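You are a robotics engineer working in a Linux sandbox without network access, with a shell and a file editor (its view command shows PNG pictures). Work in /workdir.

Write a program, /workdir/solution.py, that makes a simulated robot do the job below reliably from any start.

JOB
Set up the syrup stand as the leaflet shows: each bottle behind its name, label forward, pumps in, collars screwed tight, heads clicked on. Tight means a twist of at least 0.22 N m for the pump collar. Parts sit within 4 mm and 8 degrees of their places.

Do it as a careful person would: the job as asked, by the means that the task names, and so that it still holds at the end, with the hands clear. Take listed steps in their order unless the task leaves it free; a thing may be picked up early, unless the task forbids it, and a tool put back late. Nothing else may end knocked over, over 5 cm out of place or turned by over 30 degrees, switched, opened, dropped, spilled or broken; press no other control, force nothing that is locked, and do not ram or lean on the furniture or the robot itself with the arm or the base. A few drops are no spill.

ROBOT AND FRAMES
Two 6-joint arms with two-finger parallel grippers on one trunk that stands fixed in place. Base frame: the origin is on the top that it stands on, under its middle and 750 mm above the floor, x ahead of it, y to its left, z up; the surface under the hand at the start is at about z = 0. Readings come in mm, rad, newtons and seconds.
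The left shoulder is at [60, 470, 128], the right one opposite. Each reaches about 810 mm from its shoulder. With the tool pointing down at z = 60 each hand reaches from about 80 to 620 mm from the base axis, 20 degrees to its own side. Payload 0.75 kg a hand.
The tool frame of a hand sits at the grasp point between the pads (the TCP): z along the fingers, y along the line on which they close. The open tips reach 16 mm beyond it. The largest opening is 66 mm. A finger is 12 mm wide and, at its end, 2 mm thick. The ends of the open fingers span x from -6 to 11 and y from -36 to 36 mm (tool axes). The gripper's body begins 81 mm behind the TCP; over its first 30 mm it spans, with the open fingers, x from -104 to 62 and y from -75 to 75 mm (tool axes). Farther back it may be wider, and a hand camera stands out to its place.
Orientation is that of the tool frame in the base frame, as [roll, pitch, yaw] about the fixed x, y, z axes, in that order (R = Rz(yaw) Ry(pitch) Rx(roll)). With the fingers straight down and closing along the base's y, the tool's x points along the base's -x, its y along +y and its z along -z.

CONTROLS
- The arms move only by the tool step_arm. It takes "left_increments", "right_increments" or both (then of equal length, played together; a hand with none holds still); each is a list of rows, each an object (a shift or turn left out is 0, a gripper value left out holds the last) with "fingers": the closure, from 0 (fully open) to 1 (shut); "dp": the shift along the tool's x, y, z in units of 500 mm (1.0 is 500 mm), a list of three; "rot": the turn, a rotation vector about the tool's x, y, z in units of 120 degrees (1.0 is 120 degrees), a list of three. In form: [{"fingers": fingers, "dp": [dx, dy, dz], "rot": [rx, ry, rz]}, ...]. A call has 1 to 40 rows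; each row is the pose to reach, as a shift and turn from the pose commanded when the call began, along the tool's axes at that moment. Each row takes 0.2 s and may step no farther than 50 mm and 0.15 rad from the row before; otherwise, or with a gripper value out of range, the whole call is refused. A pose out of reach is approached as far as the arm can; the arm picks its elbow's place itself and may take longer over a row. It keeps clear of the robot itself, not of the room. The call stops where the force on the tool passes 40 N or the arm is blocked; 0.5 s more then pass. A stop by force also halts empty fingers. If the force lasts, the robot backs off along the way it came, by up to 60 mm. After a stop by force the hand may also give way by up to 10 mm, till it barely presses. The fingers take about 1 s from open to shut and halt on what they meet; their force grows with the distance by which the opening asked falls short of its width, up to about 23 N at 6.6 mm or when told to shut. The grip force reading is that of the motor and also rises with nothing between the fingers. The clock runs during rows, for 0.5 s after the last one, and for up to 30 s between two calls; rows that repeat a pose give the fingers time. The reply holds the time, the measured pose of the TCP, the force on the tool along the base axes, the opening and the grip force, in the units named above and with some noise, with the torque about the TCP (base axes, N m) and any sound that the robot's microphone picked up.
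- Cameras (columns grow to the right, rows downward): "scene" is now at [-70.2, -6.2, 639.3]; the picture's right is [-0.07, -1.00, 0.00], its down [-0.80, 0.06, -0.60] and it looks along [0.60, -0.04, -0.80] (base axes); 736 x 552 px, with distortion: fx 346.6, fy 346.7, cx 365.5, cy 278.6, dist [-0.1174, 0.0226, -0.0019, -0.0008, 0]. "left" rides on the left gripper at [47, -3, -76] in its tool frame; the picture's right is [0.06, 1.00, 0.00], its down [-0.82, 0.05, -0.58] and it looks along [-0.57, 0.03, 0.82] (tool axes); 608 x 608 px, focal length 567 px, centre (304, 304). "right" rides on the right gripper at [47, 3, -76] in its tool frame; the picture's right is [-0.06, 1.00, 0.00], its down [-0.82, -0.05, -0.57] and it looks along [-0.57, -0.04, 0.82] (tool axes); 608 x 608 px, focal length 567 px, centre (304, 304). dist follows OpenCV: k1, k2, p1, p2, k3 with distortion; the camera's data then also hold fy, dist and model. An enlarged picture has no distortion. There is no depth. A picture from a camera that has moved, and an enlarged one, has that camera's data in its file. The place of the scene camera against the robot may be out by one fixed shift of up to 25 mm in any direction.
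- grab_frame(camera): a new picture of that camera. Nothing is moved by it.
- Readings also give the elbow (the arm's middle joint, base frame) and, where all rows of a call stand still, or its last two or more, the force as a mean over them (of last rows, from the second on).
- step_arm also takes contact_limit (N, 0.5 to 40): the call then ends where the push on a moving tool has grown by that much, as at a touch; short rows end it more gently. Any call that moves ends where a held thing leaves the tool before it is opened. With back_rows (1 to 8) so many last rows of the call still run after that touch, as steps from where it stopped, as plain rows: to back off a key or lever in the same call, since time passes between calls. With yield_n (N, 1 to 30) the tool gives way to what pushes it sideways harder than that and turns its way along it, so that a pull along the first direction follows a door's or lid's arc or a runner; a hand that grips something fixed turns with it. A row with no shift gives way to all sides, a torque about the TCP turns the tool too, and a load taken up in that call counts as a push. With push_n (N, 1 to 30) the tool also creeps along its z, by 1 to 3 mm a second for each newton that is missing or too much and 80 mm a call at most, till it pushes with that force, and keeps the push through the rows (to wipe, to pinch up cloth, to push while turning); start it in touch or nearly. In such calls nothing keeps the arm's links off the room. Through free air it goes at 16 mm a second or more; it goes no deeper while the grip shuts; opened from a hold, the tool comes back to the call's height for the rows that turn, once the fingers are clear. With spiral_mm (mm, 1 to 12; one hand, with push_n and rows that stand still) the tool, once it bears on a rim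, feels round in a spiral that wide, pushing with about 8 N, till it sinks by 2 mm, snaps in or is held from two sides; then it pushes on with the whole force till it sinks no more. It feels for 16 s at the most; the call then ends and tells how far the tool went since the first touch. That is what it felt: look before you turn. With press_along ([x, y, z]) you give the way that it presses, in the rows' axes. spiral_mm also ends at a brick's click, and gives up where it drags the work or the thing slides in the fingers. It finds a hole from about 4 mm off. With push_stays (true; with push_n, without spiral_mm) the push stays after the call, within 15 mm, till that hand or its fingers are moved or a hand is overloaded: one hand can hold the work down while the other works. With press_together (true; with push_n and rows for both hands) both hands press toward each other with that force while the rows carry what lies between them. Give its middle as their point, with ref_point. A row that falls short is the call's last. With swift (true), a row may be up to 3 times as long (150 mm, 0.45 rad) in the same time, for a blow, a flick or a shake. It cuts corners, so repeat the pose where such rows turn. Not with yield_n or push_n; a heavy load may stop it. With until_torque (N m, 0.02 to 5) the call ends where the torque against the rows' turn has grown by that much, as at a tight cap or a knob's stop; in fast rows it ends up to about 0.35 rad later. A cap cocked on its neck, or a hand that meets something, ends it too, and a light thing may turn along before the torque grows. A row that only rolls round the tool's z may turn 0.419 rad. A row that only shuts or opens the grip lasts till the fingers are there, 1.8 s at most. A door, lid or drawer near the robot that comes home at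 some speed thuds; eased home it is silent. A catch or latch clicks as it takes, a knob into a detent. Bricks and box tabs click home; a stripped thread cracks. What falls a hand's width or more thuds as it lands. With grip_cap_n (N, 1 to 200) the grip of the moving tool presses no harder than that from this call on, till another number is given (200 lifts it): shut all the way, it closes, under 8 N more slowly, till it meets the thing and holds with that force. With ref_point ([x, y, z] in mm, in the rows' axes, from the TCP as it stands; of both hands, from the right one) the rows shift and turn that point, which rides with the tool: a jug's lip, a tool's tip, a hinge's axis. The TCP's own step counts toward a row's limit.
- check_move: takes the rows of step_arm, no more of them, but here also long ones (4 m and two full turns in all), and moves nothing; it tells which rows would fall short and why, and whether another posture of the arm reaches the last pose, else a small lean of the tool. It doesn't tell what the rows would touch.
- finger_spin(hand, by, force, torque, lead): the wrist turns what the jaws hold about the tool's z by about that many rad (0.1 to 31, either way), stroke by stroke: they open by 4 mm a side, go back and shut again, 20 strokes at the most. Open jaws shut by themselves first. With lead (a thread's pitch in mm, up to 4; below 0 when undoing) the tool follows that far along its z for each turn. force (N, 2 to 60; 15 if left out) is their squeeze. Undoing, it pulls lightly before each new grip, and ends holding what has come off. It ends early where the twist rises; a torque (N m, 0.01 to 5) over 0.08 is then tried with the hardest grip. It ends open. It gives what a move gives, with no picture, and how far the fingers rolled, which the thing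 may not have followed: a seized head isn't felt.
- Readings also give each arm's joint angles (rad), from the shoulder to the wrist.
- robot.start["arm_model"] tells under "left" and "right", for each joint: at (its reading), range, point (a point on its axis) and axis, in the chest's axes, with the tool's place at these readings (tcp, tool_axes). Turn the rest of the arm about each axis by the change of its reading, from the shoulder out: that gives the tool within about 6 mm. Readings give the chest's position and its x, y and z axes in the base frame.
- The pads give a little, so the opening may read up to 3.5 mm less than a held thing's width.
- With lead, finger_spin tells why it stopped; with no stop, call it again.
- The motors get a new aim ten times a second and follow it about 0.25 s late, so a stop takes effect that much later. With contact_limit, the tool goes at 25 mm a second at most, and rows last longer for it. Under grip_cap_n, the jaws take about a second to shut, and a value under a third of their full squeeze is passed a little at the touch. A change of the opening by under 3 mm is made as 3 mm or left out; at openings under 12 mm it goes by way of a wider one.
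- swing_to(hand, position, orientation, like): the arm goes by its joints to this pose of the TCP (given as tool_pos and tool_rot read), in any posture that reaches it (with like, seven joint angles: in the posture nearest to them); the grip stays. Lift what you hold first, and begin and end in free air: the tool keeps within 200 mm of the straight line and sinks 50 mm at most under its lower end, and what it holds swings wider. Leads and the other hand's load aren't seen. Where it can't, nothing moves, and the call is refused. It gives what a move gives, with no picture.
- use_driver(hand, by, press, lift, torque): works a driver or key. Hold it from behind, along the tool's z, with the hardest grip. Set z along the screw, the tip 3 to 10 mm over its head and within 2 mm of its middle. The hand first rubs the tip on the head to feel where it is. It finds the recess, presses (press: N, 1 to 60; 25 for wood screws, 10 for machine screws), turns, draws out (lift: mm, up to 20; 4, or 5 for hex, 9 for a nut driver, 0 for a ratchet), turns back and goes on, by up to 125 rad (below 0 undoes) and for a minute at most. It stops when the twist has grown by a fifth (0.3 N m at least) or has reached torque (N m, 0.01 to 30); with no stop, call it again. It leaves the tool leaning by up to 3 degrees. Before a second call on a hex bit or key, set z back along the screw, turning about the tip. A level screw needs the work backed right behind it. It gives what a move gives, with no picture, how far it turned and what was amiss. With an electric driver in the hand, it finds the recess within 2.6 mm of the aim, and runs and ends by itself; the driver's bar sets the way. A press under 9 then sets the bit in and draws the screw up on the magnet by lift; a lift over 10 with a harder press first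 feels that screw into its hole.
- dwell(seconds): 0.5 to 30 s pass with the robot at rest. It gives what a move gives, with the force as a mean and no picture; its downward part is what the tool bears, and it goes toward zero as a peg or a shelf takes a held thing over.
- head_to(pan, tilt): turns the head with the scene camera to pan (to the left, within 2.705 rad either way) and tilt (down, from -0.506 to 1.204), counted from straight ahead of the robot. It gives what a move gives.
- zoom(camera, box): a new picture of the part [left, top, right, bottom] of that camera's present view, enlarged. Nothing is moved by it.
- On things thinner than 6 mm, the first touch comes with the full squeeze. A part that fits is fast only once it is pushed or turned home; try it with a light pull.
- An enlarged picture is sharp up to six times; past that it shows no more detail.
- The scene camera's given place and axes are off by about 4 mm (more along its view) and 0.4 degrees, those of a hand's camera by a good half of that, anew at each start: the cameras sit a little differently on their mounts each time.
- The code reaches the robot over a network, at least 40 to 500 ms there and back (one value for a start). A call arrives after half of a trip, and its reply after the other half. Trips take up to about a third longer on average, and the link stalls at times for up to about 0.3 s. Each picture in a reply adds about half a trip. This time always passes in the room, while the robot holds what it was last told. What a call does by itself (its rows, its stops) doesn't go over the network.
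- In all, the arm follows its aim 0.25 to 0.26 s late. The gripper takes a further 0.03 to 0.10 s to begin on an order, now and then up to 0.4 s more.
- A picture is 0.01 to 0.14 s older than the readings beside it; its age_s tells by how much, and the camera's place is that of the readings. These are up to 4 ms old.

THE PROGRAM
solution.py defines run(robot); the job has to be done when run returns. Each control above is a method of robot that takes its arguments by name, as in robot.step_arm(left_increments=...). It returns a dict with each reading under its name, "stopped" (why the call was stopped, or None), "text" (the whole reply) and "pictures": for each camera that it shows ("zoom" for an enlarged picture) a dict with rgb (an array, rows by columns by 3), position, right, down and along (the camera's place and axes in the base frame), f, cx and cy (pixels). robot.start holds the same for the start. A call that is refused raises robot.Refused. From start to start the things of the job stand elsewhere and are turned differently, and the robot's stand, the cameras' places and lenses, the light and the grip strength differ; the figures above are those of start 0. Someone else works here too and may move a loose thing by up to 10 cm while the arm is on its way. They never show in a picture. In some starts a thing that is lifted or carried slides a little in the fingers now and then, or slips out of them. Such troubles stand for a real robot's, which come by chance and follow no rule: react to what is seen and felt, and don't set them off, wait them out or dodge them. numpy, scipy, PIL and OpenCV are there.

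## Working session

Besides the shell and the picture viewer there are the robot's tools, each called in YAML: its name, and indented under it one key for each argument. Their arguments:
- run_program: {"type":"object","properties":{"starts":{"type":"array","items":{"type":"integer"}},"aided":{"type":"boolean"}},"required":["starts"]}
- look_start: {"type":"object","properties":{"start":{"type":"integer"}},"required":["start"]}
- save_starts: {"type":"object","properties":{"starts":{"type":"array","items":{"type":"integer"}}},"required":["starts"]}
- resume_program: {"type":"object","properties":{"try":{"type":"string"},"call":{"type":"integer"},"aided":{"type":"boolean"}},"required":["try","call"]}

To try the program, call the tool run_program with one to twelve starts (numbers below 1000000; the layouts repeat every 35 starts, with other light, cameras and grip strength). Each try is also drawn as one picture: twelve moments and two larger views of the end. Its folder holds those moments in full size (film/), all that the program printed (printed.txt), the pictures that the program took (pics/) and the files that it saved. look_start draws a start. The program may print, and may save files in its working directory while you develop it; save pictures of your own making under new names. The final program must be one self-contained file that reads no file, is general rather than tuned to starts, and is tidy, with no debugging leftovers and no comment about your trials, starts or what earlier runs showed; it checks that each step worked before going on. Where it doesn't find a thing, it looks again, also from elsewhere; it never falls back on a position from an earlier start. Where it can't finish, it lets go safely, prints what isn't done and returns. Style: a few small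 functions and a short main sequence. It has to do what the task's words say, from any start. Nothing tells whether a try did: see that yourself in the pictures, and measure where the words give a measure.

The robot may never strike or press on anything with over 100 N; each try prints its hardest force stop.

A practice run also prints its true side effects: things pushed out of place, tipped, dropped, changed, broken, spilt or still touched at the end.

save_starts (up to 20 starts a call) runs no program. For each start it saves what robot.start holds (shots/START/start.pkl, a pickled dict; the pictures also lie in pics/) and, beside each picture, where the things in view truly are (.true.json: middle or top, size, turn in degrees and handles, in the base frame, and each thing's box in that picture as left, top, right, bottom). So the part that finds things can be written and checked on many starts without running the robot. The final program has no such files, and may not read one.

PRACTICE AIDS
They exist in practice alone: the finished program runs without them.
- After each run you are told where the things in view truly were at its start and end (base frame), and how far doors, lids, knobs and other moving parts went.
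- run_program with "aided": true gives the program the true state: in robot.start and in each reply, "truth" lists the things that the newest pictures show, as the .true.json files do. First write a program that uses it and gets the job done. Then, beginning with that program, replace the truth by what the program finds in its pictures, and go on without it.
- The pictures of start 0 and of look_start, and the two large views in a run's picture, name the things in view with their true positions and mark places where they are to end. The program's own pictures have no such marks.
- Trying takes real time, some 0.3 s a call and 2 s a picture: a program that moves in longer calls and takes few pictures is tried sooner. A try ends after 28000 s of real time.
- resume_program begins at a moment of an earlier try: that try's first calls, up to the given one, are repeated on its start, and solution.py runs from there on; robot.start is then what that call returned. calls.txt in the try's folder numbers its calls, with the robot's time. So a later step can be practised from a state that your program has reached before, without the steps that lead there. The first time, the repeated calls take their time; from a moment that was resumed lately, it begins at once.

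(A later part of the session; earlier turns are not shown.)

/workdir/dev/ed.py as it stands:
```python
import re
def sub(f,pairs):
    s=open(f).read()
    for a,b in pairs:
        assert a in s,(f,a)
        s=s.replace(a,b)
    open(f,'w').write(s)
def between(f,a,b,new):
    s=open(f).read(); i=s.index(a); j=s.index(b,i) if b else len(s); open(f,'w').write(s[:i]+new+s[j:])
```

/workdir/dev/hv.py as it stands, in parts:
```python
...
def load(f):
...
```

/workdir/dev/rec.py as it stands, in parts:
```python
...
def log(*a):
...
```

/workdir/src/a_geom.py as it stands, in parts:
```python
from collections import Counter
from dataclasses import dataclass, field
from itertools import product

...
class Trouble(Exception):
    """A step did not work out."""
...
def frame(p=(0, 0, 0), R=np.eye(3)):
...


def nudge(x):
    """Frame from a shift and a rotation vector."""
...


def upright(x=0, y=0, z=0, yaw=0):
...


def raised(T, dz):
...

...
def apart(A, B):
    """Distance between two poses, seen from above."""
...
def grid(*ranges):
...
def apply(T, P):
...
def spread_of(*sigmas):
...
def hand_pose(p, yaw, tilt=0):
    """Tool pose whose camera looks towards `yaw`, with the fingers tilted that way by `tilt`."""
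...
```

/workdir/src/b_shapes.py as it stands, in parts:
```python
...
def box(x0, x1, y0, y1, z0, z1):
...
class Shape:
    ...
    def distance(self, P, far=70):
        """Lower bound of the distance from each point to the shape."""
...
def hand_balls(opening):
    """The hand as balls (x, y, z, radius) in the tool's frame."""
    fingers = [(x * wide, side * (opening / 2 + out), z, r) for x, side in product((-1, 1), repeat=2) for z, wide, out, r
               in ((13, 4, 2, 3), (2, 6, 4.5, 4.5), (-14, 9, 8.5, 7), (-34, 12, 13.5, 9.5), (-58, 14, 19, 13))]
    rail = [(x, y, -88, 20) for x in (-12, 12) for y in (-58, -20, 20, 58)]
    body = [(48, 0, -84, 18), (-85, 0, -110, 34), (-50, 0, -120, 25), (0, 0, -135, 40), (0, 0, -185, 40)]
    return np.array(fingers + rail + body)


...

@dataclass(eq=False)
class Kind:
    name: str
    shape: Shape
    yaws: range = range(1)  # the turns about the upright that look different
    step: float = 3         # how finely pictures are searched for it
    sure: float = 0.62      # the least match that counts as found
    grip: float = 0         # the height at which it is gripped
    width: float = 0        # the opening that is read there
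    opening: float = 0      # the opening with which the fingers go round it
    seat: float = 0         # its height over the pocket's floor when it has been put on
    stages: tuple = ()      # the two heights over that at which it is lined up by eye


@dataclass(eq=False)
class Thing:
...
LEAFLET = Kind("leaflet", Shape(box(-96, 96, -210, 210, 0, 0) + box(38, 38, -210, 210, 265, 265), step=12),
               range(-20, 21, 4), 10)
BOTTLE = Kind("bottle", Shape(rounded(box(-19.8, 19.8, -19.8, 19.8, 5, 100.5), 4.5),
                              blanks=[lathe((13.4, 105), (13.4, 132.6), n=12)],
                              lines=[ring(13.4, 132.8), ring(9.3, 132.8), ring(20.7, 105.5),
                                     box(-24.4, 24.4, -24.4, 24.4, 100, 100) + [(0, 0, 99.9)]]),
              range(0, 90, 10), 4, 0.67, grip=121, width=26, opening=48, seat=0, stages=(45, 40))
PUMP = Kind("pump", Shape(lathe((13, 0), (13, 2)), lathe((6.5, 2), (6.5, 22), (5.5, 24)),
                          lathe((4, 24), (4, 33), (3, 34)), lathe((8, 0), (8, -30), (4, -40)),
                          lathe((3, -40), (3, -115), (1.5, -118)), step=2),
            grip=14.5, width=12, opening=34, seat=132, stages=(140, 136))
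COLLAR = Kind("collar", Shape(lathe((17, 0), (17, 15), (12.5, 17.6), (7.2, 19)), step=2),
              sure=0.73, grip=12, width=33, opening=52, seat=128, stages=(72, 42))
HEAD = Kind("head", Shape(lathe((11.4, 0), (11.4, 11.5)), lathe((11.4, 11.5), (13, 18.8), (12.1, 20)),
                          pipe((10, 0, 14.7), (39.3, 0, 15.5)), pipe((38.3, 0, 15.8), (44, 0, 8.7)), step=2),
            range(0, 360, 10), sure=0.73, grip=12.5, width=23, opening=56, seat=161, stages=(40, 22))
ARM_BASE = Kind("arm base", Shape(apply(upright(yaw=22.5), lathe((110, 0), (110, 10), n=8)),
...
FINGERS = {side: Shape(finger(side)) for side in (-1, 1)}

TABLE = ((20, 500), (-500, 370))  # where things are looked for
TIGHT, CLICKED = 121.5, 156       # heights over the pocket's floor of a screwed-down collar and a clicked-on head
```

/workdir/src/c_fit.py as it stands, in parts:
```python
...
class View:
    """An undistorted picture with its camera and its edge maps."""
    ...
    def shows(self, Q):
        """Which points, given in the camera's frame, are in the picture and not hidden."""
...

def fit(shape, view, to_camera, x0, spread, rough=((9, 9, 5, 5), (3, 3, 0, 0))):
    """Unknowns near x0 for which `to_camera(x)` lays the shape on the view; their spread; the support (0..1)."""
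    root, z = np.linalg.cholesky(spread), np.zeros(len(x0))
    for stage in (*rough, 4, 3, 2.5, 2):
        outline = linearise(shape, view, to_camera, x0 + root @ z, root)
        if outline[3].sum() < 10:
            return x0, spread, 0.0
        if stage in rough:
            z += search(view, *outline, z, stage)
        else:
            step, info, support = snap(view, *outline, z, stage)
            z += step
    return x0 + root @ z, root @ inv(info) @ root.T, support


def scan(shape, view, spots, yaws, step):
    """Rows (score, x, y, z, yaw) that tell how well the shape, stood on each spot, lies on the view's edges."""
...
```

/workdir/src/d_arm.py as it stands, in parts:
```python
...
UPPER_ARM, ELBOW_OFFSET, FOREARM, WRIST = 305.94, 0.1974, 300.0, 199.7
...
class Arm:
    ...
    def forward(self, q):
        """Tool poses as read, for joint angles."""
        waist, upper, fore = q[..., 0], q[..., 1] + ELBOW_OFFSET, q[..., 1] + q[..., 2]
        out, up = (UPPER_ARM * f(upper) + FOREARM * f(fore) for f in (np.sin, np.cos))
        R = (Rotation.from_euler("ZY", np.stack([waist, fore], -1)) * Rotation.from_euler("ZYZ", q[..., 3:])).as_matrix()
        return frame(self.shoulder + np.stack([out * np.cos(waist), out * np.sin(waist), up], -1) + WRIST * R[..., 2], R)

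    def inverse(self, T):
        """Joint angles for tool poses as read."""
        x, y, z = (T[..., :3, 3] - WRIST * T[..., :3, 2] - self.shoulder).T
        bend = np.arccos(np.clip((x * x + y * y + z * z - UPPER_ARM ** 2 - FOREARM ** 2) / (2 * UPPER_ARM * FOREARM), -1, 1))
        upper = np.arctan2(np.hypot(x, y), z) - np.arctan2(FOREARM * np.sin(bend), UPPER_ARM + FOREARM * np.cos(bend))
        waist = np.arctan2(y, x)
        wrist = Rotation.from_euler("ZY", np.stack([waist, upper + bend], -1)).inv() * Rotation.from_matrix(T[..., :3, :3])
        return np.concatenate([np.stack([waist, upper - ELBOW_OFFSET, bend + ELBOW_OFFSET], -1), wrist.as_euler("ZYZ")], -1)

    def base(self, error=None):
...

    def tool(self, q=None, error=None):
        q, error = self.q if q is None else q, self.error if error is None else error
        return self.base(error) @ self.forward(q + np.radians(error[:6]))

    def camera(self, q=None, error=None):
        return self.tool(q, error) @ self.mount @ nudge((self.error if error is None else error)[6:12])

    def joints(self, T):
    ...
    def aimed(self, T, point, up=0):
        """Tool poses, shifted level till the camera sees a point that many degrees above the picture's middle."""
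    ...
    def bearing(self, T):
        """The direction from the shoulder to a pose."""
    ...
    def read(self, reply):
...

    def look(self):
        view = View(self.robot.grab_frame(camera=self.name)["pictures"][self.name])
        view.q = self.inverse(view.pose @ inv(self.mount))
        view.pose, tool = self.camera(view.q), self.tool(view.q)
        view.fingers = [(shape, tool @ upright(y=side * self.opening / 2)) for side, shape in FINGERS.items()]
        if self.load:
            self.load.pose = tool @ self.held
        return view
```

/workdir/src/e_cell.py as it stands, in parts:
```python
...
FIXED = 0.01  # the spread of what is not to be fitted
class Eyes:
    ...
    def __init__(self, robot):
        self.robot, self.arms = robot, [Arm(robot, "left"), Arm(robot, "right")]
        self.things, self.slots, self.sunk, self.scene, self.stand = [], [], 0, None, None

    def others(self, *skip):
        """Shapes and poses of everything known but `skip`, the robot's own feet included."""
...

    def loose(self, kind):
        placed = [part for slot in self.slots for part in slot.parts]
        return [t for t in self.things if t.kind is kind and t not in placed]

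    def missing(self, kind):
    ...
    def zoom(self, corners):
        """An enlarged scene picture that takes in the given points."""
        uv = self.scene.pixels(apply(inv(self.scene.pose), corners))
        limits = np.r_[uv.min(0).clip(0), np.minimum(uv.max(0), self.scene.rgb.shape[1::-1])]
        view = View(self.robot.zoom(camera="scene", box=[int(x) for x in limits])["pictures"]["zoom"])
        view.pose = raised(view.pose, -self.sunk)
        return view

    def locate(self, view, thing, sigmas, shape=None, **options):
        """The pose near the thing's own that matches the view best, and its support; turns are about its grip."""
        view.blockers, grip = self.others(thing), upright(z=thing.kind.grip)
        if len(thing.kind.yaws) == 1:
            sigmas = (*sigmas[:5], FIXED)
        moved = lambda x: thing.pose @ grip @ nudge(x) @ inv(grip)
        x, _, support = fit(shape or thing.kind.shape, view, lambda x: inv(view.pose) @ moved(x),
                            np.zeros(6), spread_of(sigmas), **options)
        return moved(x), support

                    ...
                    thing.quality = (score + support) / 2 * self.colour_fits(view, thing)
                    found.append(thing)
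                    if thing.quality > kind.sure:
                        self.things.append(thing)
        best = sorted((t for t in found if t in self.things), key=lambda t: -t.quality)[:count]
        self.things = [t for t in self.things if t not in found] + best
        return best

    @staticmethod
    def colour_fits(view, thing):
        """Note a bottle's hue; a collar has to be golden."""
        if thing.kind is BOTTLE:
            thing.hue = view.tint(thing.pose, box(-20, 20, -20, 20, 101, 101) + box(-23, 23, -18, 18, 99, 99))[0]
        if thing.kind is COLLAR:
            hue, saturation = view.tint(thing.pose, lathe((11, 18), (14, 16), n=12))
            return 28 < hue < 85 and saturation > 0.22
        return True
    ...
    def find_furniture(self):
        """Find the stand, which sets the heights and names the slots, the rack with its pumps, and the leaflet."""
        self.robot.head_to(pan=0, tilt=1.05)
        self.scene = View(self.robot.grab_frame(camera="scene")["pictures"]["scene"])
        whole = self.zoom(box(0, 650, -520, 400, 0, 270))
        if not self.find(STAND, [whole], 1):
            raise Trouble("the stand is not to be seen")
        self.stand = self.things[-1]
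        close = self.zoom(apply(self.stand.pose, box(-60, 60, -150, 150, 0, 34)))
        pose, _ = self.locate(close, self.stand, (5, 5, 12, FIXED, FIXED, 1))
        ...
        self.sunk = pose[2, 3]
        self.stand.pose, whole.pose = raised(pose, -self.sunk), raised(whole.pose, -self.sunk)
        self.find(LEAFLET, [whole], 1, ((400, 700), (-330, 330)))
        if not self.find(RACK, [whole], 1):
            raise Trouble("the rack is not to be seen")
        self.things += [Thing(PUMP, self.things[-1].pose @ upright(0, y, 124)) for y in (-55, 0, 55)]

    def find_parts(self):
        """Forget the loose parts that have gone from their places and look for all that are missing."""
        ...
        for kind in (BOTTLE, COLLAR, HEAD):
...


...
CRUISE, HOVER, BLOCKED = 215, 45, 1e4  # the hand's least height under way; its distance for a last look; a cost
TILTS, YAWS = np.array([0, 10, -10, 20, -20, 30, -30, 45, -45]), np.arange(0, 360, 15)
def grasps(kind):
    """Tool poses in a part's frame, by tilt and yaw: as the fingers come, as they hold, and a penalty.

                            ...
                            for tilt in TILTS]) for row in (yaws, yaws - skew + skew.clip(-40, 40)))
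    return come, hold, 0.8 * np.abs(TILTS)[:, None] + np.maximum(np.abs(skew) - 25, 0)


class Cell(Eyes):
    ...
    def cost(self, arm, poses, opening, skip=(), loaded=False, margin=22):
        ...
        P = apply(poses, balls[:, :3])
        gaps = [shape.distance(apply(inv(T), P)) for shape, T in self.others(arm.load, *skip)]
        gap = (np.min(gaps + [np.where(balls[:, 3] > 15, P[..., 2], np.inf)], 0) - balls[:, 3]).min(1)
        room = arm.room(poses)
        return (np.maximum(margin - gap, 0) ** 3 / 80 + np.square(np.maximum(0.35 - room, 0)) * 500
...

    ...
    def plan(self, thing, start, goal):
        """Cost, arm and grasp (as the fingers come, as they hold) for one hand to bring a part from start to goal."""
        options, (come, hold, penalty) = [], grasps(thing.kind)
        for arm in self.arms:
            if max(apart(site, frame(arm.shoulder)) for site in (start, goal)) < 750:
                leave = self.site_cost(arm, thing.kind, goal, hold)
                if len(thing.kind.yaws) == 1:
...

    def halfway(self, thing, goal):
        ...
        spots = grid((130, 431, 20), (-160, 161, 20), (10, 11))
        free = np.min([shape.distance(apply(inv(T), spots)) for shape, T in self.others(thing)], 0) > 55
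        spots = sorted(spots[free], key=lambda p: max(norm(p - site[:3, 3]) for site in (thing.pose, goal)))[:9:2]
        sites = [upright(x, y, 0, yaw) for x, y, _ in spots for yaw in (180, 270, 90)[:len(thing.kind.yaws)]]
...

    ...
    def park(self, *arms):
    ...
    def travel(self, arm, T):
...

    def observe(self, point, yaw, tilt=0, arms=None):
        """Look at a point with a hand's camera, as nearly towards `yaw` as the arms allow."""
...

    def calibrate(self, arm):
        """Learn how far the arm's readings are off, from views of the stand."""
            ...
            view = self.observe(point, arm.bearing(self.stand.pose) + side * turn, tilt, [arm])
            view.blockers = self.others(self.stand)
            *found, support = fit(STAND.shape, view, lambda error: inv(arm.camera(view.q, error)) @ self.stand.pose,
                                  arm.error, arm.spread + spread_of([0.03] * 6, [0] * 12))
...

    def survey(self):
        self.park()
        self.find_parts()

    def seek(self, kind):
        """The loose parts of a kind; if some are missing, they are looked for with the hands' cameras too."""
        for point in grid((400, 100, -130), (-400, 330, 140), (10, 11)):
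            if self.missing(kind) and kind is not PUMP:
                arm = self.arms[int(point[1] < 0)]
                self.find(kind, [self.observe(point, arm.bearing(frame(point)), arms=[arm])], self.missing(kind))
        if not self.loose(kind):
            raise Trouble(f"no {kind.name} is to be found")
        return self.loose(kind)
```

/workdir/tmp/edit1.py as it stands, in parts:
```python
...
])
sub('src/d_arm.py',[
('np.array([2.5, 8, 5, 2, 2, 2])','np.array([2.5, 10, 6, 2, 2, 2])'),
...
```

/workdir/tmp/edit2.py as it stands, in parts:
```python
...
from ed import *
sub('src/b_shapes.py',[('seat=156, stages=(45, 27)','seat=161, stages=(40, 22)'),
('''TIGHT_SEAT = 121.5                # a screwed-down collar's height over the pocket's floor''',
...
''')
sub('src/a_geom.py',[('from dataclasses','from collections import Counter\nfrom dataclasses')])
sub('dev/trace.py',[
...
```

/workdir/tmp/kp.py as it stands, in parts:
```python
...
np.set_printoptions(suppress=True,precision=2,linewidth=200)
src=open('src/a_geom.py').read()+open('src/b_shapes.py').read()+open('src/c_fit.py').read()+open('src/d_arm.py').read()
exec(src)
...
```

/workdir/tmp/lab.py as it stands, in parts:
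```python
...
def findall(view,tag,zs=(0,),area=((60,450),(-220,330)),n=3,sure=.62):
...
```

```bash
cd /workdir && ls runs/026_start10/pics | sed -n 1,70p | tr '\n' ' '; sed -n 118,135p runs/026_start10/calls.txt | cut -c1-150
```

```text
000_left.json 000_left.png 000_right.json 000_right.png 000_scene.json 000_scene.png 005_scene.json 005_scene.png 006_zoom.json 006_zoom.png 007_zoom.json 007_zoom.png 009_zoom.json 009_zoom.png 011_zoom.json 011_zoom.png 014_left.json 014_left.png 016_left.json 016_left.png 019_left.json 019_left.png 022_left.json 022_left.png 024_left.json 024_left.png 028_left.json 028_left.png 034_right.json 034_right.png 037_right.json 037_right.png 039_right.json 039_right.png 042_right.json 042_right.png 044_right.json 044_right.png 047_right.json 047_right.png 050_zoom.json 050_zoom.png 051_zoom.json 051_zoom.png 052_zoom.json 052_zoom.png 056_right.json 056_right.png 062_right.json 062_right.png 066_right.json 066_right.png 068_right.json 068_right.png 071_right.json 071_right.png 080_right.json 080_right.png 084_right.json 084_right.png 086_zoom.json 086_zoom.png 087_zoom.json 087_zoom.png 088_zoom.json 088_zoom.png 089_zoom.json 089_zoom.png 093_left.json 093_left.png 118 288.4 s step_arm
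119 288.6 s grab_frame
120 290.0 s step_arm
121 291.1 s step_arm
122 292.2 s step_arm
123 294.1 s step_arm
124 296.2 s step_arm
125 296.4 s grab_frame
126 305.6 s step_arm
127 305.8 s grab_frame
128 307.7 s step_arm
129 308.8 s step_arm
130 309.0 s grab_frame
131 310.9 s step_arm
132 312.0 s step_arm
133 313.3 s step_arm
134 314.9 s step_arm
135 316.6 s step_arm
```

```bash
cd /workdir && ls runs/026_start10/pics | grep png | sed -n 33,56p | tr '\n' ' '; cd runs/026_start10/pics; python3 - <<'E'
import glob,json
for f in sorted(glob.glob('1[4-9]*_left.json')): print(f,json.load(open(f)).get('position'))
E
```

```text
088_zoom.png 089_zoom.png 093_left.png 099_left.png 105_left.png 108_left.png 111_left.png 120_left.png 123_left.png 125_zoom.png 126_zoom.png 127_zoom.png 128_zoom.png 131_left.png 135_right.png 139_left.png 145_left.png 151_left.png 154_left.png 157_left.png 164_left.png 166_left.png 171_left.png 173_left.png 145_left.json [289.6, 122.3, 194.0]
151_left.json [291.7, 122.4, 232.4]
154_left.json [239.4, 32.1, 268.5]
157_left.json [238.3, 26.4, 262.6]
164_left.json [234.7, 23.8, 240.8]
166_left.json [241.9, 28.2, 246.5]
171_left.json [231.8, 29.2, 242.2]
173_left.json [234.3, 29.4, 244.8]
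178_left.json [231.0, 28.1, 236.8]
181_left.json [314.8, 134.3, 237.2]
184_left.json [312.6, 137.3, 248.5]
192_left.json [310.5, 136.0, 209.9]
```

```bash
cd /workdir && p=runs/026_start10/pics; python3 tmp/cat.py tmp/a.png 3 520 $p/145_left.png $p/151_left.png $p/154_left.png $p/157_left.png $p/164_left.png $p/171_left.png
```

```text
(no output)
```

View /workdir/tmp/a.png

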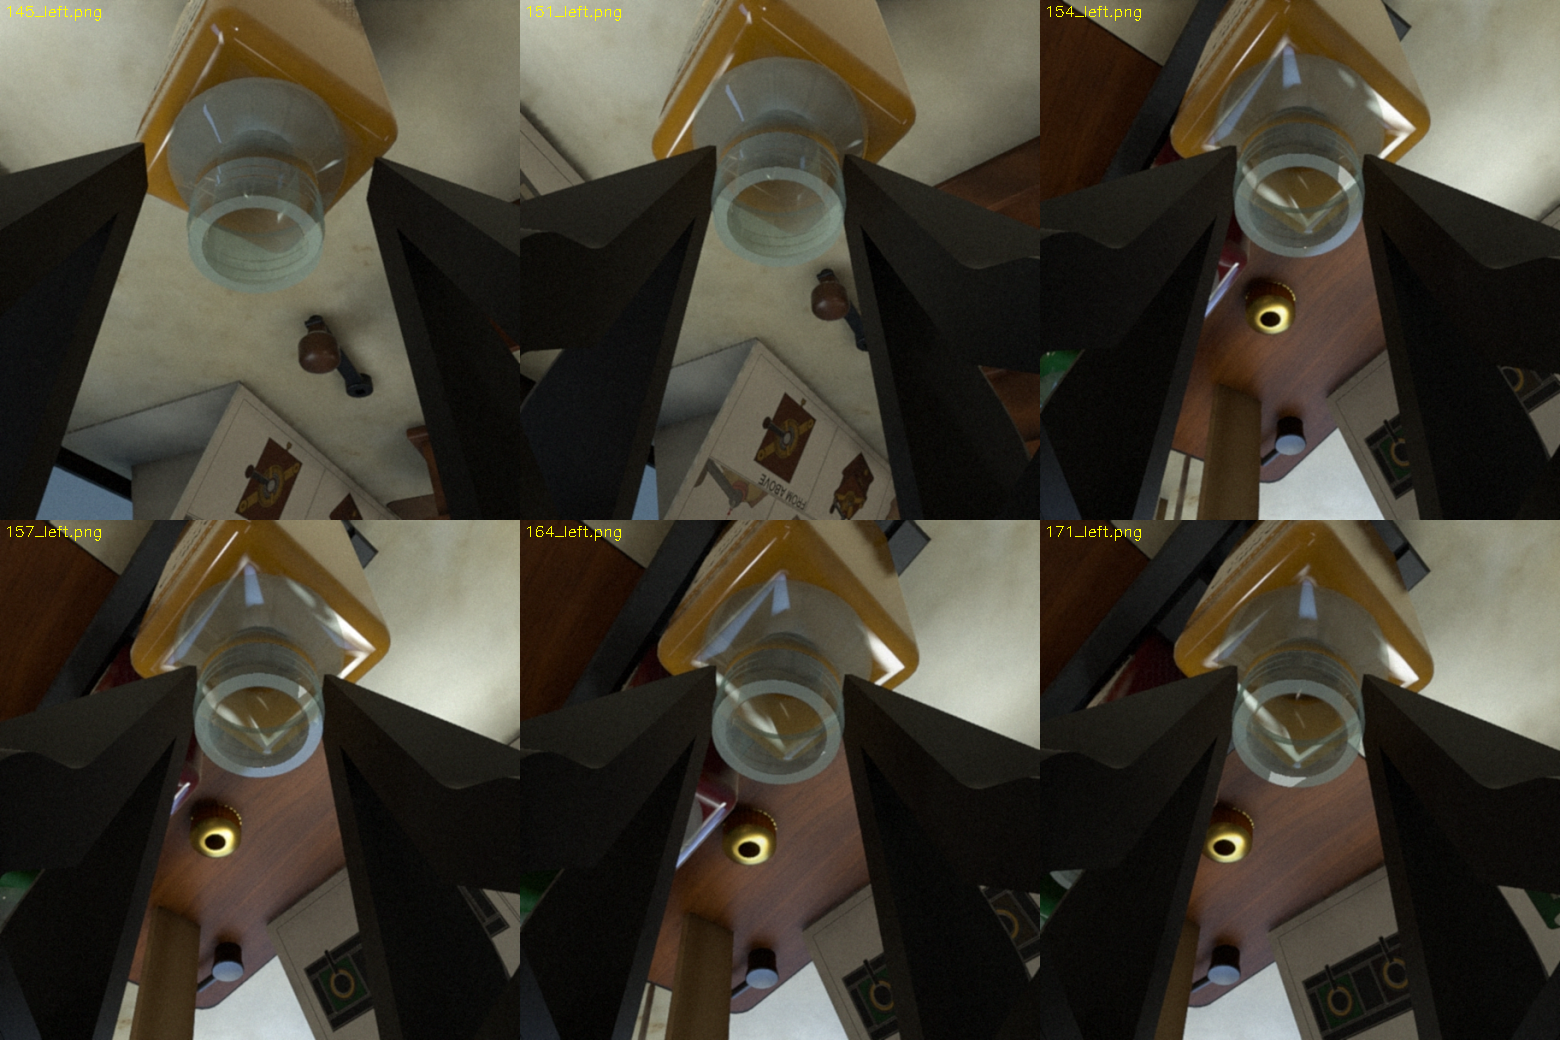

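```bash
cd /workdir && cp -r src old/src_026 && python3 - <<'E'
import sys; sys.path.insert(0,'dev')
from ed import *
sub('src/a_geom.py',[("from collections import Counter\n","from collections import Counter\nfrom contextlib import suppress\n")])
sub('src/b_shapes.py',[
("""    stages: tuple = ()      # the two heights over that at which it is lined up by eye
""","""    stages: tuple = ()      # the two heights over that at which it is lined up by eye
    slack: float = 12       # how far short of its seat it may seem to stop and yet be home
"""),
("seat=128, stages=(72, 42))","seat=128, stages=(72, 42), slack=7)"),
("seat=161, stages=(40, 22))","seat=161, stages=(40, 22), slack=2.8)"),
("""    fingers = [(x * wide, side * (opening / 2 + out), z, r) for x, side in product((-1, 1), repeat=2) for z, wide, out, r
               in ((13, 4, 2, 3), (2, 6, 4.5, 4.5), (-14, 9, 8.5, 7), (-34, 12, 13.5, 9.5), (-58, 14, 19, 13))]
""","""    taper = (13, 4, 2, 3), (2, 6, 4.5, 4.5), (-14, 9, 8.5, 7), (-34, 12, 13.5, 9.5), (-58, 14, 19, 13)
    fingers = [(x * wide, y * (opening / 2 + out), z, r) for x in (-1, 1) for y in (-1, 1) for z, wide, out, r in taper]
"""),
("TABLE = ((20, 500), (-500, 370))  # where things are looked for","TABLE = ((20, 520), (-500, 340))  # where things are looked for"),
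])
sub('src/d_arm.py',[
("""        R = (Rotation.from_euler("ZY", np.stack([waist, fore], -1)) * Rotation.from_euler("ZYZ", q[..., 3:])).as_matrix()
        return frame(self.shoulder + np.stack([out * np.cos(waist), out * np.sin(waist), up], -1) + WRIST * R[..., 2], R)
""","""        wrist = self.shoulder + np.stack([out * np.cos(waist), out * np.sin(waist), up], -1)
        turn = Rotation.from_euler("ZY", np.stack([waist, fore], -1)) * Rotation.from_euler("ZYZ", q[..., 3:])
        return frame(wrist, turn.as_matrix()) @ upright(z=WRIST)
"""),
("""        bend = np.arccos(np.clip((x * x + y * y + z * z - UPPER_ARM ** 2 - FOREARM ** 2) / (2 * UPPER_ARM * FOREARM), -1, 1))
""","""        cosine = (x * x + y * y + z * z - UPPER_ARM ** 2 - FOREARM ** 2) / (2 * UPPER_ARM * FOREARM)
        waist, bend = np.arctan2(y, x), np.arccos(np.clip(cosine, -1, 1))
"""),
("""        waist = np.arctan2(y, x)
        wrist = Rotation.from_euler("ZY", np.stack([waist, upper + bend], -1)).inv() * Rotation.from_matrix(T[..., :3, :3])
        return np.concatenate([np.stack([waist, upper - ELBOW_OFFSET, bend + ELBOW_OFFSET], -1), wrist.as_euler("ZYZ")], -1)
""","""        forearm = Rotation.from_euler("ZY", np.stack([waist, upper + bend], -1))
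        wrist = (forearm.inv() * Rotation.from_matrix(T[..., :3, :3])).as_euler("ZYZ")
        return np.concatenate([np.stack([waist, upper - ELBOW_OFFSET, bend + ELBOW_OFFSET], -1), wrist], -1)
"""),
("""    def look(self):
        view = View(self.robot.grab_frame(camera=self.name)["pictures"][self.name])
        view.q = self.inverse(view.pose @ inv(self.mount))
        view.pose, tool = self.camera(view.q), self.tool(view.q)
        view.fingers = [(shape, tool @ upright(y=side * self.opening / 2)) for side, shape in FINGERS.items()]
        if self.load:
            self.load.pose = tool @ self.held
        return view
""","""    def holds(self, kind):
        return abs(self.opening - kind.width) < 4

    def fingers(self):
        return [(shape, self.tool() @ upright(y=side * self.opening / 2)) for side, shape in FINGERS.items()]

    def look(self):
        view = View(self.robot.grab_frame(camera=self.name)["pictures"][self.name])
        self.q = self.inverse(view.pose @ inv(self.mount))
        view.pose, view.fingers = self.camera(), self.fingers()
        if self.load:
            self.load.pose = self.tool() @ self.held
        return view
"""),
("""    def tool(self, q=None, error=None):
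        q, error = self.q if q is None else q, self.error if error is None else error
        return self.base(error) @ self.forward(q + np.radians(error[:6]))

    def camera(self, q=None, error=None):
        return self.tool(q, error) @ self.mount @ nudge((self.error if error is None else error)[6:12])
""","""    def tool(self, error=None):
        return self.base(error) @ self.forward(self.q + np.radians((self.error if error is None else error)[:6]))

    def camera(self, error):
        return self.tool(error) @ self.mount @ nudge(error[6:12])
"""),
("self.camera(), self.fingers()","self.camera(self.error), self.fingers()"),
])
E
grep -n "view.q\|'q'" src/*.py dev/trace.py; python3 - <<'E'
import json,glob,numpy as np
P={}
for s in range(35):
    for c in ('scene','left','right'):
        for t in json.load(open(f'/workdir/shots/{s}/pics/000_{c}.true.json'))['things']:
            n='bottle' if t['name'].endswith('syrup') else t['name']
            P.setdefault(n,set()).add(tuple(t['centre']))
for n,p in P.items():
    p=np.array(list(p)); print(n,len(p),p.min(0),p.max(0))
E
```

```text
src/e_cell.py:244:            *found, support = fit(STAND.shape, view, lambda error: inv(arm.camera(view.q, error)) @ self.stand.pose,
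src/f_job.py:23:        arm.load.pose, arm.held = pose, inv(arm.tool(view.q)) @ pose
dev/trace.py:20:    if hasattr(view,'q'):
bottle 105 [ 85. -28.  66.] [424. 280.  66.]
dip pump 9 [ 383. -415.   82.] [ 383. -205.   82.]
pump collar 105 [  73. -306.   10.] [ 445. -104.   10.]
pump head 105 [  56. -431.   10.] [ 438. -198.   10.]
crank 2 [391. 401.  19.] [391. 451.  19.]
domed thumb nut 3 [333. 420.  10.] [333. 520.  10.]
mill case 2 [313. 560.  53.] [313. 610.  53.]
mill leaflet 1 [567. 610. 133.] [567. 610. 133.]
thumb nut 5 [198. 420.   9.] [263. 520.   9.]
grounds drawer 1 [248. 409.  21.] [248. 409.  21.]
syrup stand 1 [263. -30.  17.] [263. -30.  17.]
syrup leaflet 1 [547. -60. 133.] [547. -60. 133.]
```

```bash
cd /workdir && python3 - <<'E'
import glob,pickle,re,collections
R=collections.defaultdict(list)
for d in sorted(glob.glob('runs/026_*')):
    sup={m[0]:(float(m[2]),m[1]) for m in re.findall(r'locate (o\d+_\w+) .*moved (\[.*?\]).*sup ([\d.]+)',open(d+'/log.txt').read())}
    last=None
    for f in sorted(glob.glob(d+'/o*.pkl')):
        x=pickle.load(open(f,'rb')); n=f.split('/')[-1][:-4]; k=n[5:]
        key=(x['who'],k,tuple(x['sig']),'2nd' if last==(x['who'],k,x['sig']) else '1st'); last=(x['who'],k,x['sig'])
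        R[key].append(sup[n][0])
for k in sorted(R,key=str): print(k,sorted(R[k]))
E
```

```text
('sight', 'bottle', (1.5, 1.5, 1, 0.01, 0.01, 2), '1st') [0.49, 0.55, 0.56, 0.57, 0.6, 0.6, 0.63, 0.63, 0.64, 0.66, 0.67, 0.67, 0.68, 0.68, 0.69]
('sight', 'bottle', (1.5, 1.5, 2.5, 1, 1, 3), '1st') [0.55, 0.59, 0.63, 0.64, 0.68, 0.7, 0.72, 0.74, 0.75, 0.76, 0.78, 0.78, 0.79]
('sight', 'bottle', (4, 4, 2, 0.01, 0.01, 4), '1st') [0.59, 0.61, 0.63, 0.64, 0.64, 0.65, 0.67, 0.69, 0.69, 0.7, 0.7, 0.72, 0.73, 0.74, 0.76]
('sight', 'collar', (1.5, 1.5, 1, 0.01, 0.01, 2), '1st') [0.72, 0.74, 0.78, 0.8, 0.81, 0.82, 0.82, 0.83, 0.84, 0.85, 0.87, 0.88, 0.89, 0.9, 0.91, 0.91, 0.91, 0.92, 0.92, 0.93, 0.93, 0.93, 0.96, 0.98]
('sight', 'collar', (1.5, 1.5, 2.5, 0.01, 0.01, 0.01), '1st') [0.8, 0.85, 0.85, 0.86, 0.86, 0.86, 0.87, 0.88, 0.89, 0.91, 0.93, 0.93]
('sight', 'collar', (1.5, 1.5, 2.5, 0.01, 0.01, 0.01), '2nd') [0.7, 0.72, 0.74, 0.76, 0.76, 0.78, 0.79, 0.79, 0.81, 0.82, 0.83, 0.83, 0.83, 0.83, 0.84, 0.84, 0.84, 0.84, 0.84, 0.85, 0.85, 0.85, 0.86, 0.86, 0.87, 0.87, 0.87, 0.88, 0.88, 0.88, 0.88, 0.88, 0.89, 0.89, 0.9, 0.9, 0.9, 0.9, 0.91, 0.91, 0.91, 0.91, 0.91, 0.92, 0.92, 0.93, 0.93, 0.94]
('sight', 'collar', (1.5, 1.5, 2.5, 1, 1, 3), '1st') [0.85, 0.85, 0.91, 0.91, 0.92, 0.93, 0.93, 0.93, 0.95, 0.96, 0.96, 0.96]
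('sight', 'collar', (4, 4, 2, 0.01, 0.01, 4), '1st') [0.71, 0.78, 0.79, 0.79, 0.83, 0.83, 0.84, 0.85, 0.85, 0.87, 0.87, 0.88, 0.89, 0.9, 0.9, 0.91, 0.92, 0.92, 0.93, 0.93, 0.94, 0.97, 0.98, 0.99]
('sight', 'head', (1.5, 1.5, 1, 0.01, 0.01, 2), '1st') [0.42, 0.45, 0.52, 0.65, 0.68, 0.69, 0.7, 0.7, 0.7, 0.72, 0.75, 0.76, 0.77, 0.77, 0.78, 0.91]
('sight', 'head', (1.5, 1.5, 2.5, 1, 1, 3), '1st') [0.65, 0.68, 0.69, 0.77, 0.8, 0.81, 0.85, 0.86, 0.86, 0.92, 0.98]
('sight', 'head', (2, 2, 2, 0.01, 0.01, 3), '1st') [0.74, 0.8, 0.81]
('sight', 'head', (2, 2, 4, 0.01, 0.01, 3), '1st') [0.63, 0.66, 0.69]
('sight', 'head', (4, 4, 2, 0.01, 0.01, 4), '1st') [0.27, 0.47, 0.51, 0.7, 0.74, 0.75, 0.76, 0.76, 0.78, 0.79, 0.79, 0.79, 0.84, 0.85, 0.91, 0.91]
('sight', 'head', (4, 4, 2, 0.01, 0.01, 4), '2nd') [0.49]
('sight', 'pump', (1.5, 1.5, 1, 0.01, 0.01, 2), '1st') [0.77, 0.78, 0.78, 0.79, 0.79, 0.79, 0.8, 0.81, 0.82, 0.83, 0.84, 0.85]
('sight', 'pump', (1.5, 1.5, 2.5, 1, 1, 3), '1st') [0.76, 0.77, 0.79, 0.8, 0.8, 0.81, 0.81, 0.81, 0.81, 0.81, 0.84, 0.85]
('sight', 'pump', (4, 4, 2, 0.01, 0.01, 4), '1st') [0.76, 0.79, 0.8, 0.82, 0.82, 0.82, 0.82, 0.83, 0.83, 0.84, 0.85, 0.85]
('take_aim', 'bottle', (1.5, 1.5, 1, 0.01, 0.01, 0.3), '1st') [0.0, 0.0, 0.0, 0.0, 0.0, 0.0, 0.0, 0.68, 0.78, 0.78, 0.78, 0.79]
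('take_aim', 'bottle', (1.5, 1.5, 1, 0.01, 0.01, 0.3), '2nd') [0.0, 0.0, 0.0, 0.0, 0.0, 0.0, 0.0, 0.65, 0.71, 0.75, 0.77, 0.79]
('take_aim', 'collar', (1.5, 1.5, 1, 0.01, 0.01, 0.3), '1st') [0.54, 0.8, 0.87, 0.88, 0.91, 0.93, 0.93, 0.94, 0.96, 0.96, 0.97, 0.98]
('take_aim', 'collar', (1.5, 1.5, 1, 0.01, 0.01, 0.3), '2nd') [0.0, 0.0, 0.17, 0.75, 0.84, 0.84, 0.88, 0.9, 0.9, 0.93, 0.98, 0.99, 1.0]
('take_aim', 'pump', (1.5, 1.5, 1, 0.01, 0.01, 0.3), '1st') [0.72, 0.74, 0.76, 0.77, 0.77, 0.77, 0.78, 0.8, 0.8, 0.84, 0.86, 0.88]
('take_aim', 'pump', (1.5, 1.5, 1, 0.01, 0.01, 0.3), '2nd') [0.0, 0.0, 0.0, 0.62, 0.69, 0.72, 0.72, 0.73, 0.74, 0.75, 0.75, 0.76, 0.79, 0.8, 0.82, 0.84, 0.88, 0.88]
('take_aim', 'stand', (1.5, 1.5, 1, 0.01, 0.01, 0.3), '1st') [0.0, 0.0, 0.0, 0.53, 0.6, 0.64, 0.74, 0.78, 0.8, 0.83, 0.83, 0.88, 0.89, 0.91, 0.95]
('take_aim', 'stand', (1.5, 1.5, 1, 0.01, 0.01, 0.3), '2nd') [0.0, 0.0, 0.0, 0.54, 0.61, 0.66, 0.66, 0.69, 0.75, 0.78, 0.81, 0.81, 0.83, 0.85, 0.86, 0.9, 0.9, 0.92, 0.92]
('turn_to_label', 'bottle', (4, 4, 2, 0.01, 0.01, 3), '1st') [0.78, 0.82, 0.84, 0.85]
('turn_to_label', 'bottle', (4, 4, 2, 0.01, 0.01, 3), '2nd') [0.74, 0.82, 0.82]
```

```bash
cd /workdir && python3 - <<'E'
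import sys; sys.path.insert(0,'dev')
from ed import *
sub('src/b_shapes.py',[
("""@dataclass(eq=False)
class Kind:
    name: str
    shape: Shape
""","""TABLE = (20, 520), (-500, 370)    # where things are looked for
NEAR_RACK = (20, 520), (-500, 220)


@dataclass(eq=False)
class Kind:
    name: str
    shape: Shape
"""),
("""    grip: float = 0         # the height""","""    area: tuple = TABLE
    grip: float = 0         # the height"""),
("range(-20, 21, 4), 10)","range(-20, 21, 4), 10, area=((400, 700), (-330, 330)))"),
("sure=0.73, grip=12, width=33,","sure=0.73, area=NEAR_RACK, grip=12, width=33,"),
("range(0, 360, 10), sure=0.73, grip=12.5, width=23, opening=56, seat=161, stages=(40, 22), slack=2.8)","range(0, 360, 10), sure=0.73, area=NEAR_RACK, grip=12.5, width=23, opening=56, seat=161, stages=(40, 22),\n            slack=2.8)"),
("""TABLE = ((20, 520), (-500, 340))  # where things are looked for
TIGHT, CLICKED = 121.5, 156       # heights""","TIGHT, CLICKED = 121.5, 156  # heights"),
])
sub('src/e_cell.py',[
("self.things, self.slots, self.sunk, self.scene, self.stand = [], [], 0, None, None",
 "self.things, self.slots, self.mistaken = [], [], []\n        self.sunk, self.scene, self.stand, self.rack = 0, None, None, None"),
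("""        view.pose = raised(view.pose, -self.sunk)
        return view
""","""        view.pose, view.fingers = raised(view.pose, -self.sunk), self.arms[0].fingers() + self.arms[1].fingers()
        return view

    def close_up(self, thing):
        points = thing.kind.shape.sparse
        return self.zoom(apply(thing.pose, box(*np.c_[points.min(0) - 22, points.max(0) + 22].ravel())))
"""),
("self.find(LEAFLET, [whole], 1, ((400, 700), (-330, 330)))","self.find(LEAFLET, [whole], 1)"),
("close = self.zoom(apply(self.stand.pose, box(-60, 60, -150, 150, 0, 34)))","close = self.close_up(self.stand)"),
("        self.things += [Thing(PUMP, self.things[-1].pose @ upright(0, y, 124)) for y in (-55, 0, 55)]",
 "        self.rack = self.things[-1]\n        self.things += [Thing(PUMP, self.rack.pose @ upright(0, y, 124)) for y in (-55, 0, 55)]"),
("inv(arm.camera(view.q, error))","inv(arm.camera(error))"),
])
between('src/e_cell.py',"    def locate(","    @staticmethod",'''    def locate(self, view, thing, sigmas, axes=None):
        """The pose near the thing's own that matches the view best, and its support.

        The sigmas are of shifts and of turns about its grip, along its own axes or the given ones."""
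        view.blockers, pivot = self.others(thing), thing.pose @ upright(z=thing.kind.grip)
        if axes is not None:
            pivot[:3, :3] = axes[:3, :3]
        if len(thing.kind.yaws) == 1:
            sigmas = (*sigmas[:5], FIXED)
        moved = lambda x: pivot @ nudge(x) @ inv(pivot) @ thing.pose
        x, _, support = fit(thing.kind.shape, view, lambda x: inv(view.pose) @ moved(x), np.zeros(6), spread_of(sigmas))
        return moved(x), support

    def in_sight(self, view, thing, points):
        view.blockers = self.others(thing)
        return view.shows(apply(inv(view.pose) @ thing.pose, points)).mean() > 0.7

    def gaps(self, points, *skip):
        """How far each point is from the nearest thing."""
        return np.min([shape.distance(apply(inv(T), points)) for shape, T in self.others(*skip)], 0)

    def find(self, kind, views, count):
        """Add the best matches for things of a kind that stand on the table, `count` at the most."""
        found, top = [], [0, 0, 0.75 * kind.shape.sparse[:, 2].max()]
        for view in views:
            view.blockers, spots = self.others(), grid(*[(*side, kind.step) for side in kind.area], (1,))
            spots = spots[view.shows(apply(inv(view.pose), spots + top))]
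            rows = scan(kind.shape, view, spots[self.gaps(spots + top) > kind.width / 3], kind.yaws, kind.step)
            for score, *spot, yaw in rows[np.argsort(-rows[:, 0])][:400]:
                if score < kind.sure - 0.1:
                    break
                view.blockers, thing = self.others(), Thing(kind, upright(*spot, yaw))
                if all(apart(t.pose, thing.pose) > 25 + kind.width for t in found) \\
                        and all(apart(t.pose, thing.pose) > 12 for t in self.mistaken if t.kind is kind) \\
                        and view.shows(apply(inv(view.pose), [np.add(spot, top)]))[0]:
                    thing.pose, support = self.locate(view, thing, (kind.step, kind.step, 1.5, FIXED, FIXED, 4))
                    thing.quality = (score + support) / 2 * self.colour_fits(view, thing)
                    found.append(thing)
                    if thing.quality > kind.sure:
                        self.things.append(thing)
        best = sorted((t for t in found if t in self.things), key=lambda t: -t.quality)[:count]
        self.things = [t for t in self.things if t not in found] + best
        return best

''')
sub('src/e_cell.py',[
('''    def find_parts(self):''','''    def track(self, carrier):
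        """Follow the stand or the rack, with what it carries, if it has been shifted; gives by how much."""
        pose, support = self.locate(self.close_up(carrier), carrier, (4, 4, FIXED, FIXED, FIXED, 1.5))
        load = [t for t in self.things if t.pose[2, 3] > 5 and carrier.kind.shape.distance(
            apply(inv(carrier.pose), t.pose[None, :3, 3] * [1, 1, 0] + carrier.kind.shape.sparse.max(0) * [0, 0, 1])) < 35]
        return 0

    def find_parts(self):'''),
("""        free = np.min([shape.distance(apply(inv(T), spots)) for shape, T in self.others(thing)], 0) > 55
        spots = sorted(spots[free], key""","""        spots = spots[self.gaps(spots, thing) > 55]
        spots = sorted(spots, key"""),
])
between('src/e_cell.py',"    def track(","    def find_parts",'''    def track(self, carrier):
        """Follow the stand or the rack, with what it carries, if it has been shifted; tells whether it has."""
        load = self.placed() if carrier is self.stand else [t for t in self.loose(PUMP) if t.pose[2, 3] < 130]
        pose, support = self.locate(self.close_up(carrier), carrier, (4, 4, FIXED, FIXED, FIXED, 1.5))
        if support < 0.55:
            known, self.things = self.things, [t for t in self.things if t not in (carrier, *load)]
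            found = self.find(carrier.kind, [self.overview()], 1)
            self.things, pose = known, (*found, carrier)[0].pose
        shift = pose @ inv(carrier.pose)
        if max(apart(shift @ end, end) for end in (carrier.pose @ upright(y=y) for y in (-85, 85))) < 2:
            return False
        for thing in (carrier, *load):
            thing.pose = shift @ thing.pose
        return True

''')
sub('src/e_cell.py',[
("""    def loose(self, kind):
        placed = [part for slot in self.slots for part in slot.parts]
        return [t for t in self.things if t.kind is kind and t not in placed]
""","""    def placed(self):
        return [part for slot in self.slots for part in slot.parts]

    def loose(self, kind):
        return [t for t in self.things if t.kind is kind and t not in self.placed()]
"""),
("        whole = self.zoom(box(0, 650, -520, 400, 0, 270))\n","        whole = self.overview()\n"),
("    def close_up(self, thing):","    def overview(self):\n        return self.zoom(box(0, 650, -520, 400, 0, 270))\n\n    def close_up(self, thing):"),
("""    return come, hold, 0.8 * np.abs(TILTS)[:, None] + np.maximum(np.abs(skew) - 25, 0)""",
 """    return come, hold, 0.8 * np.abs(TILTS)[:, None] + np.maximum(np.abs(skew) - 25, 0)"""),
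("""        options, (come, hold, penalty) = [], grasps(thing.kind)
""","""        options, (come, hold, penalty) = [], grasps(thing.kind)
        if thing.kind is HEAD and goal[2, 3] > 0:  # it is held and seen best from above
            penalty = penalty + np.square(TILTS)[:, None] / 20
"""),
("""        gaps = [shape.distance(apply(inv(T), P)) for shape, T in self.others(arm.load, *skip)]
        gap = (np.min(gaps + [np.where(balls[:, 3] > 15, P[..., 2], np.inf)], 0) - balls[:, 3]).min(1)
""","""        gaps = np.minimum(self.gaps(P, arm.load, *skip), np.where(balls[:, 3] > 15, P[..., 2], np.inf))
        gap = (gaps - balls[:, 3]).min(1)
"""),
])
between('src/e_cell.py',"    def observe(","    def calibrate",'''    def observe(self, point, yaw=None, tilt=0, arms=None):
        """Look at a point with a hand's camera, as nearly towards `yaw` as can be; None if no arm gets there."""
        options, turns = [], grid((-90, 91, 15), (-30, 46, 15))
        for arm in arms or self.arms:
            ahead = arm.bearing(frame(point)) if yaw is None else yaw
            poses = arm.aimed(np.array([hand_pose([0, 0, CRUISE], ahead + turn, lean) for turn, lean in turns]), point)
            cost = self.cost(arm, poses, 66, margin=30) + 0.5 * np.abs(turns - (0, tilt)).sum(1)
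            if yaw is None:
                rays = point + np.linspace(0, 0.6, 20)[:, None, None] * ((poses @ arm.mount)[:, :3, 3] - point)
                cost += 200 * (self.gaps(rays).min(0) < 5)
            options.append((cost.min(), arm, poses[cost.argmin()]))
        cost, arm, T = min(options, key=lambda option: option[0])
        if cost < BLOCKED:
            self.travel(arm, T)
            return arm.look()

''')
between('src/e_cell.py',"    def survey(",None,'''    def survey(self):
        self.park()
        self.track(self.stand)
        if self.loose(PUMP):
            self.track(self.rack)
        self.find_parts()

    def seek(self, kind):
        """The loose parts of a kind; missing ones are sought with the hands' cameras, in hidden places first."""
        spots = grid(*[(*side, 20) for side in kind.area], (10, 11))
        spots, self.scene.blockers = spots[self.gaps(spots) > 15], self.others()
        worth = np.where(self.scene.shows(apply(inv(raised(self.scene.pose, -self.sunk)), spots)), 1.0, 10)
        worth /= 200 + norm(spots - (self.rack, self.stand)[kind is BOTTLE].pose[:3, 3], axis=1)
        while self.missing(kind) and kind is not PUMP and worth.any():
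            near = norm(spots[:, None] - spots, axis=2) < 60
            best = np.argmax((near @ worth) * (worth > 0))
            worth[near[best]] = 0
            if view := self.observe(spots[best]):
                self.find(kind, [view], self.missing(kind))
                worth[view.shows(apply(inv(view.pose), spots + [(a, b, 0) for a, b in [(0, 0)]]))] *= 0
        if not self.loose(kind):
            self.mistaken = []
            raise Trouble(f"no {kind.name} is to be found")
        return self.loose(kind)
''')
sub('src/e_cell.py',[
("""                worth[view.shows(apply(inv(view.pose), spots + [(a, b, 0) for a, b in [(0, 0)]]))] *= 0
""","""                worth[view.shows(apply(inv(view.pose), spots[:, None] + box(-15, 15, -15, 15, 0, 0))).all(1)] = 0
"""),
("""            view.blockers = self.others(self.stand)
""","""            if not view:
                continue
            view.blockers = self.others(self.stand)
"""),
])
sub('src/c_fit.py',[("def fit(shape, view, to_camera, x0, spread, rough=((9, 9, 5, 5), (3, 3, 0, 0))):","def fit(shape, view, to_camera, x0, spread):"),
("    root, z = np.linalg.cholesky(spread), np.zeros(len(x0))\n","    root, z, rough = np.linalg.cholesky(spread), np.zeros(len(x0)), ((9, 9, 5, 5), (3, 3, 0, 0))\n")])
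E
grep -n "def distance" -A8 src/b_shapes.py
```

```text
54:    def distance(self, P, far=70):
55-        """Lower bound of the distance from each point to the shape."""
56-        d = np.full(P.shape[:-1], float(far))
57-        near = ((P > self.sparse.min(0) - far) & (P < self.sparse.max(0) + far)).all(-1)
58-        d[near] = np.min([(P[near] @ planes[:, :3].T + planes[:, 3]).max(-1) for planes in self.planes], axis=0)
59-        return d
60-
61-
62-def bar(x0, x1, y0, y1):
```

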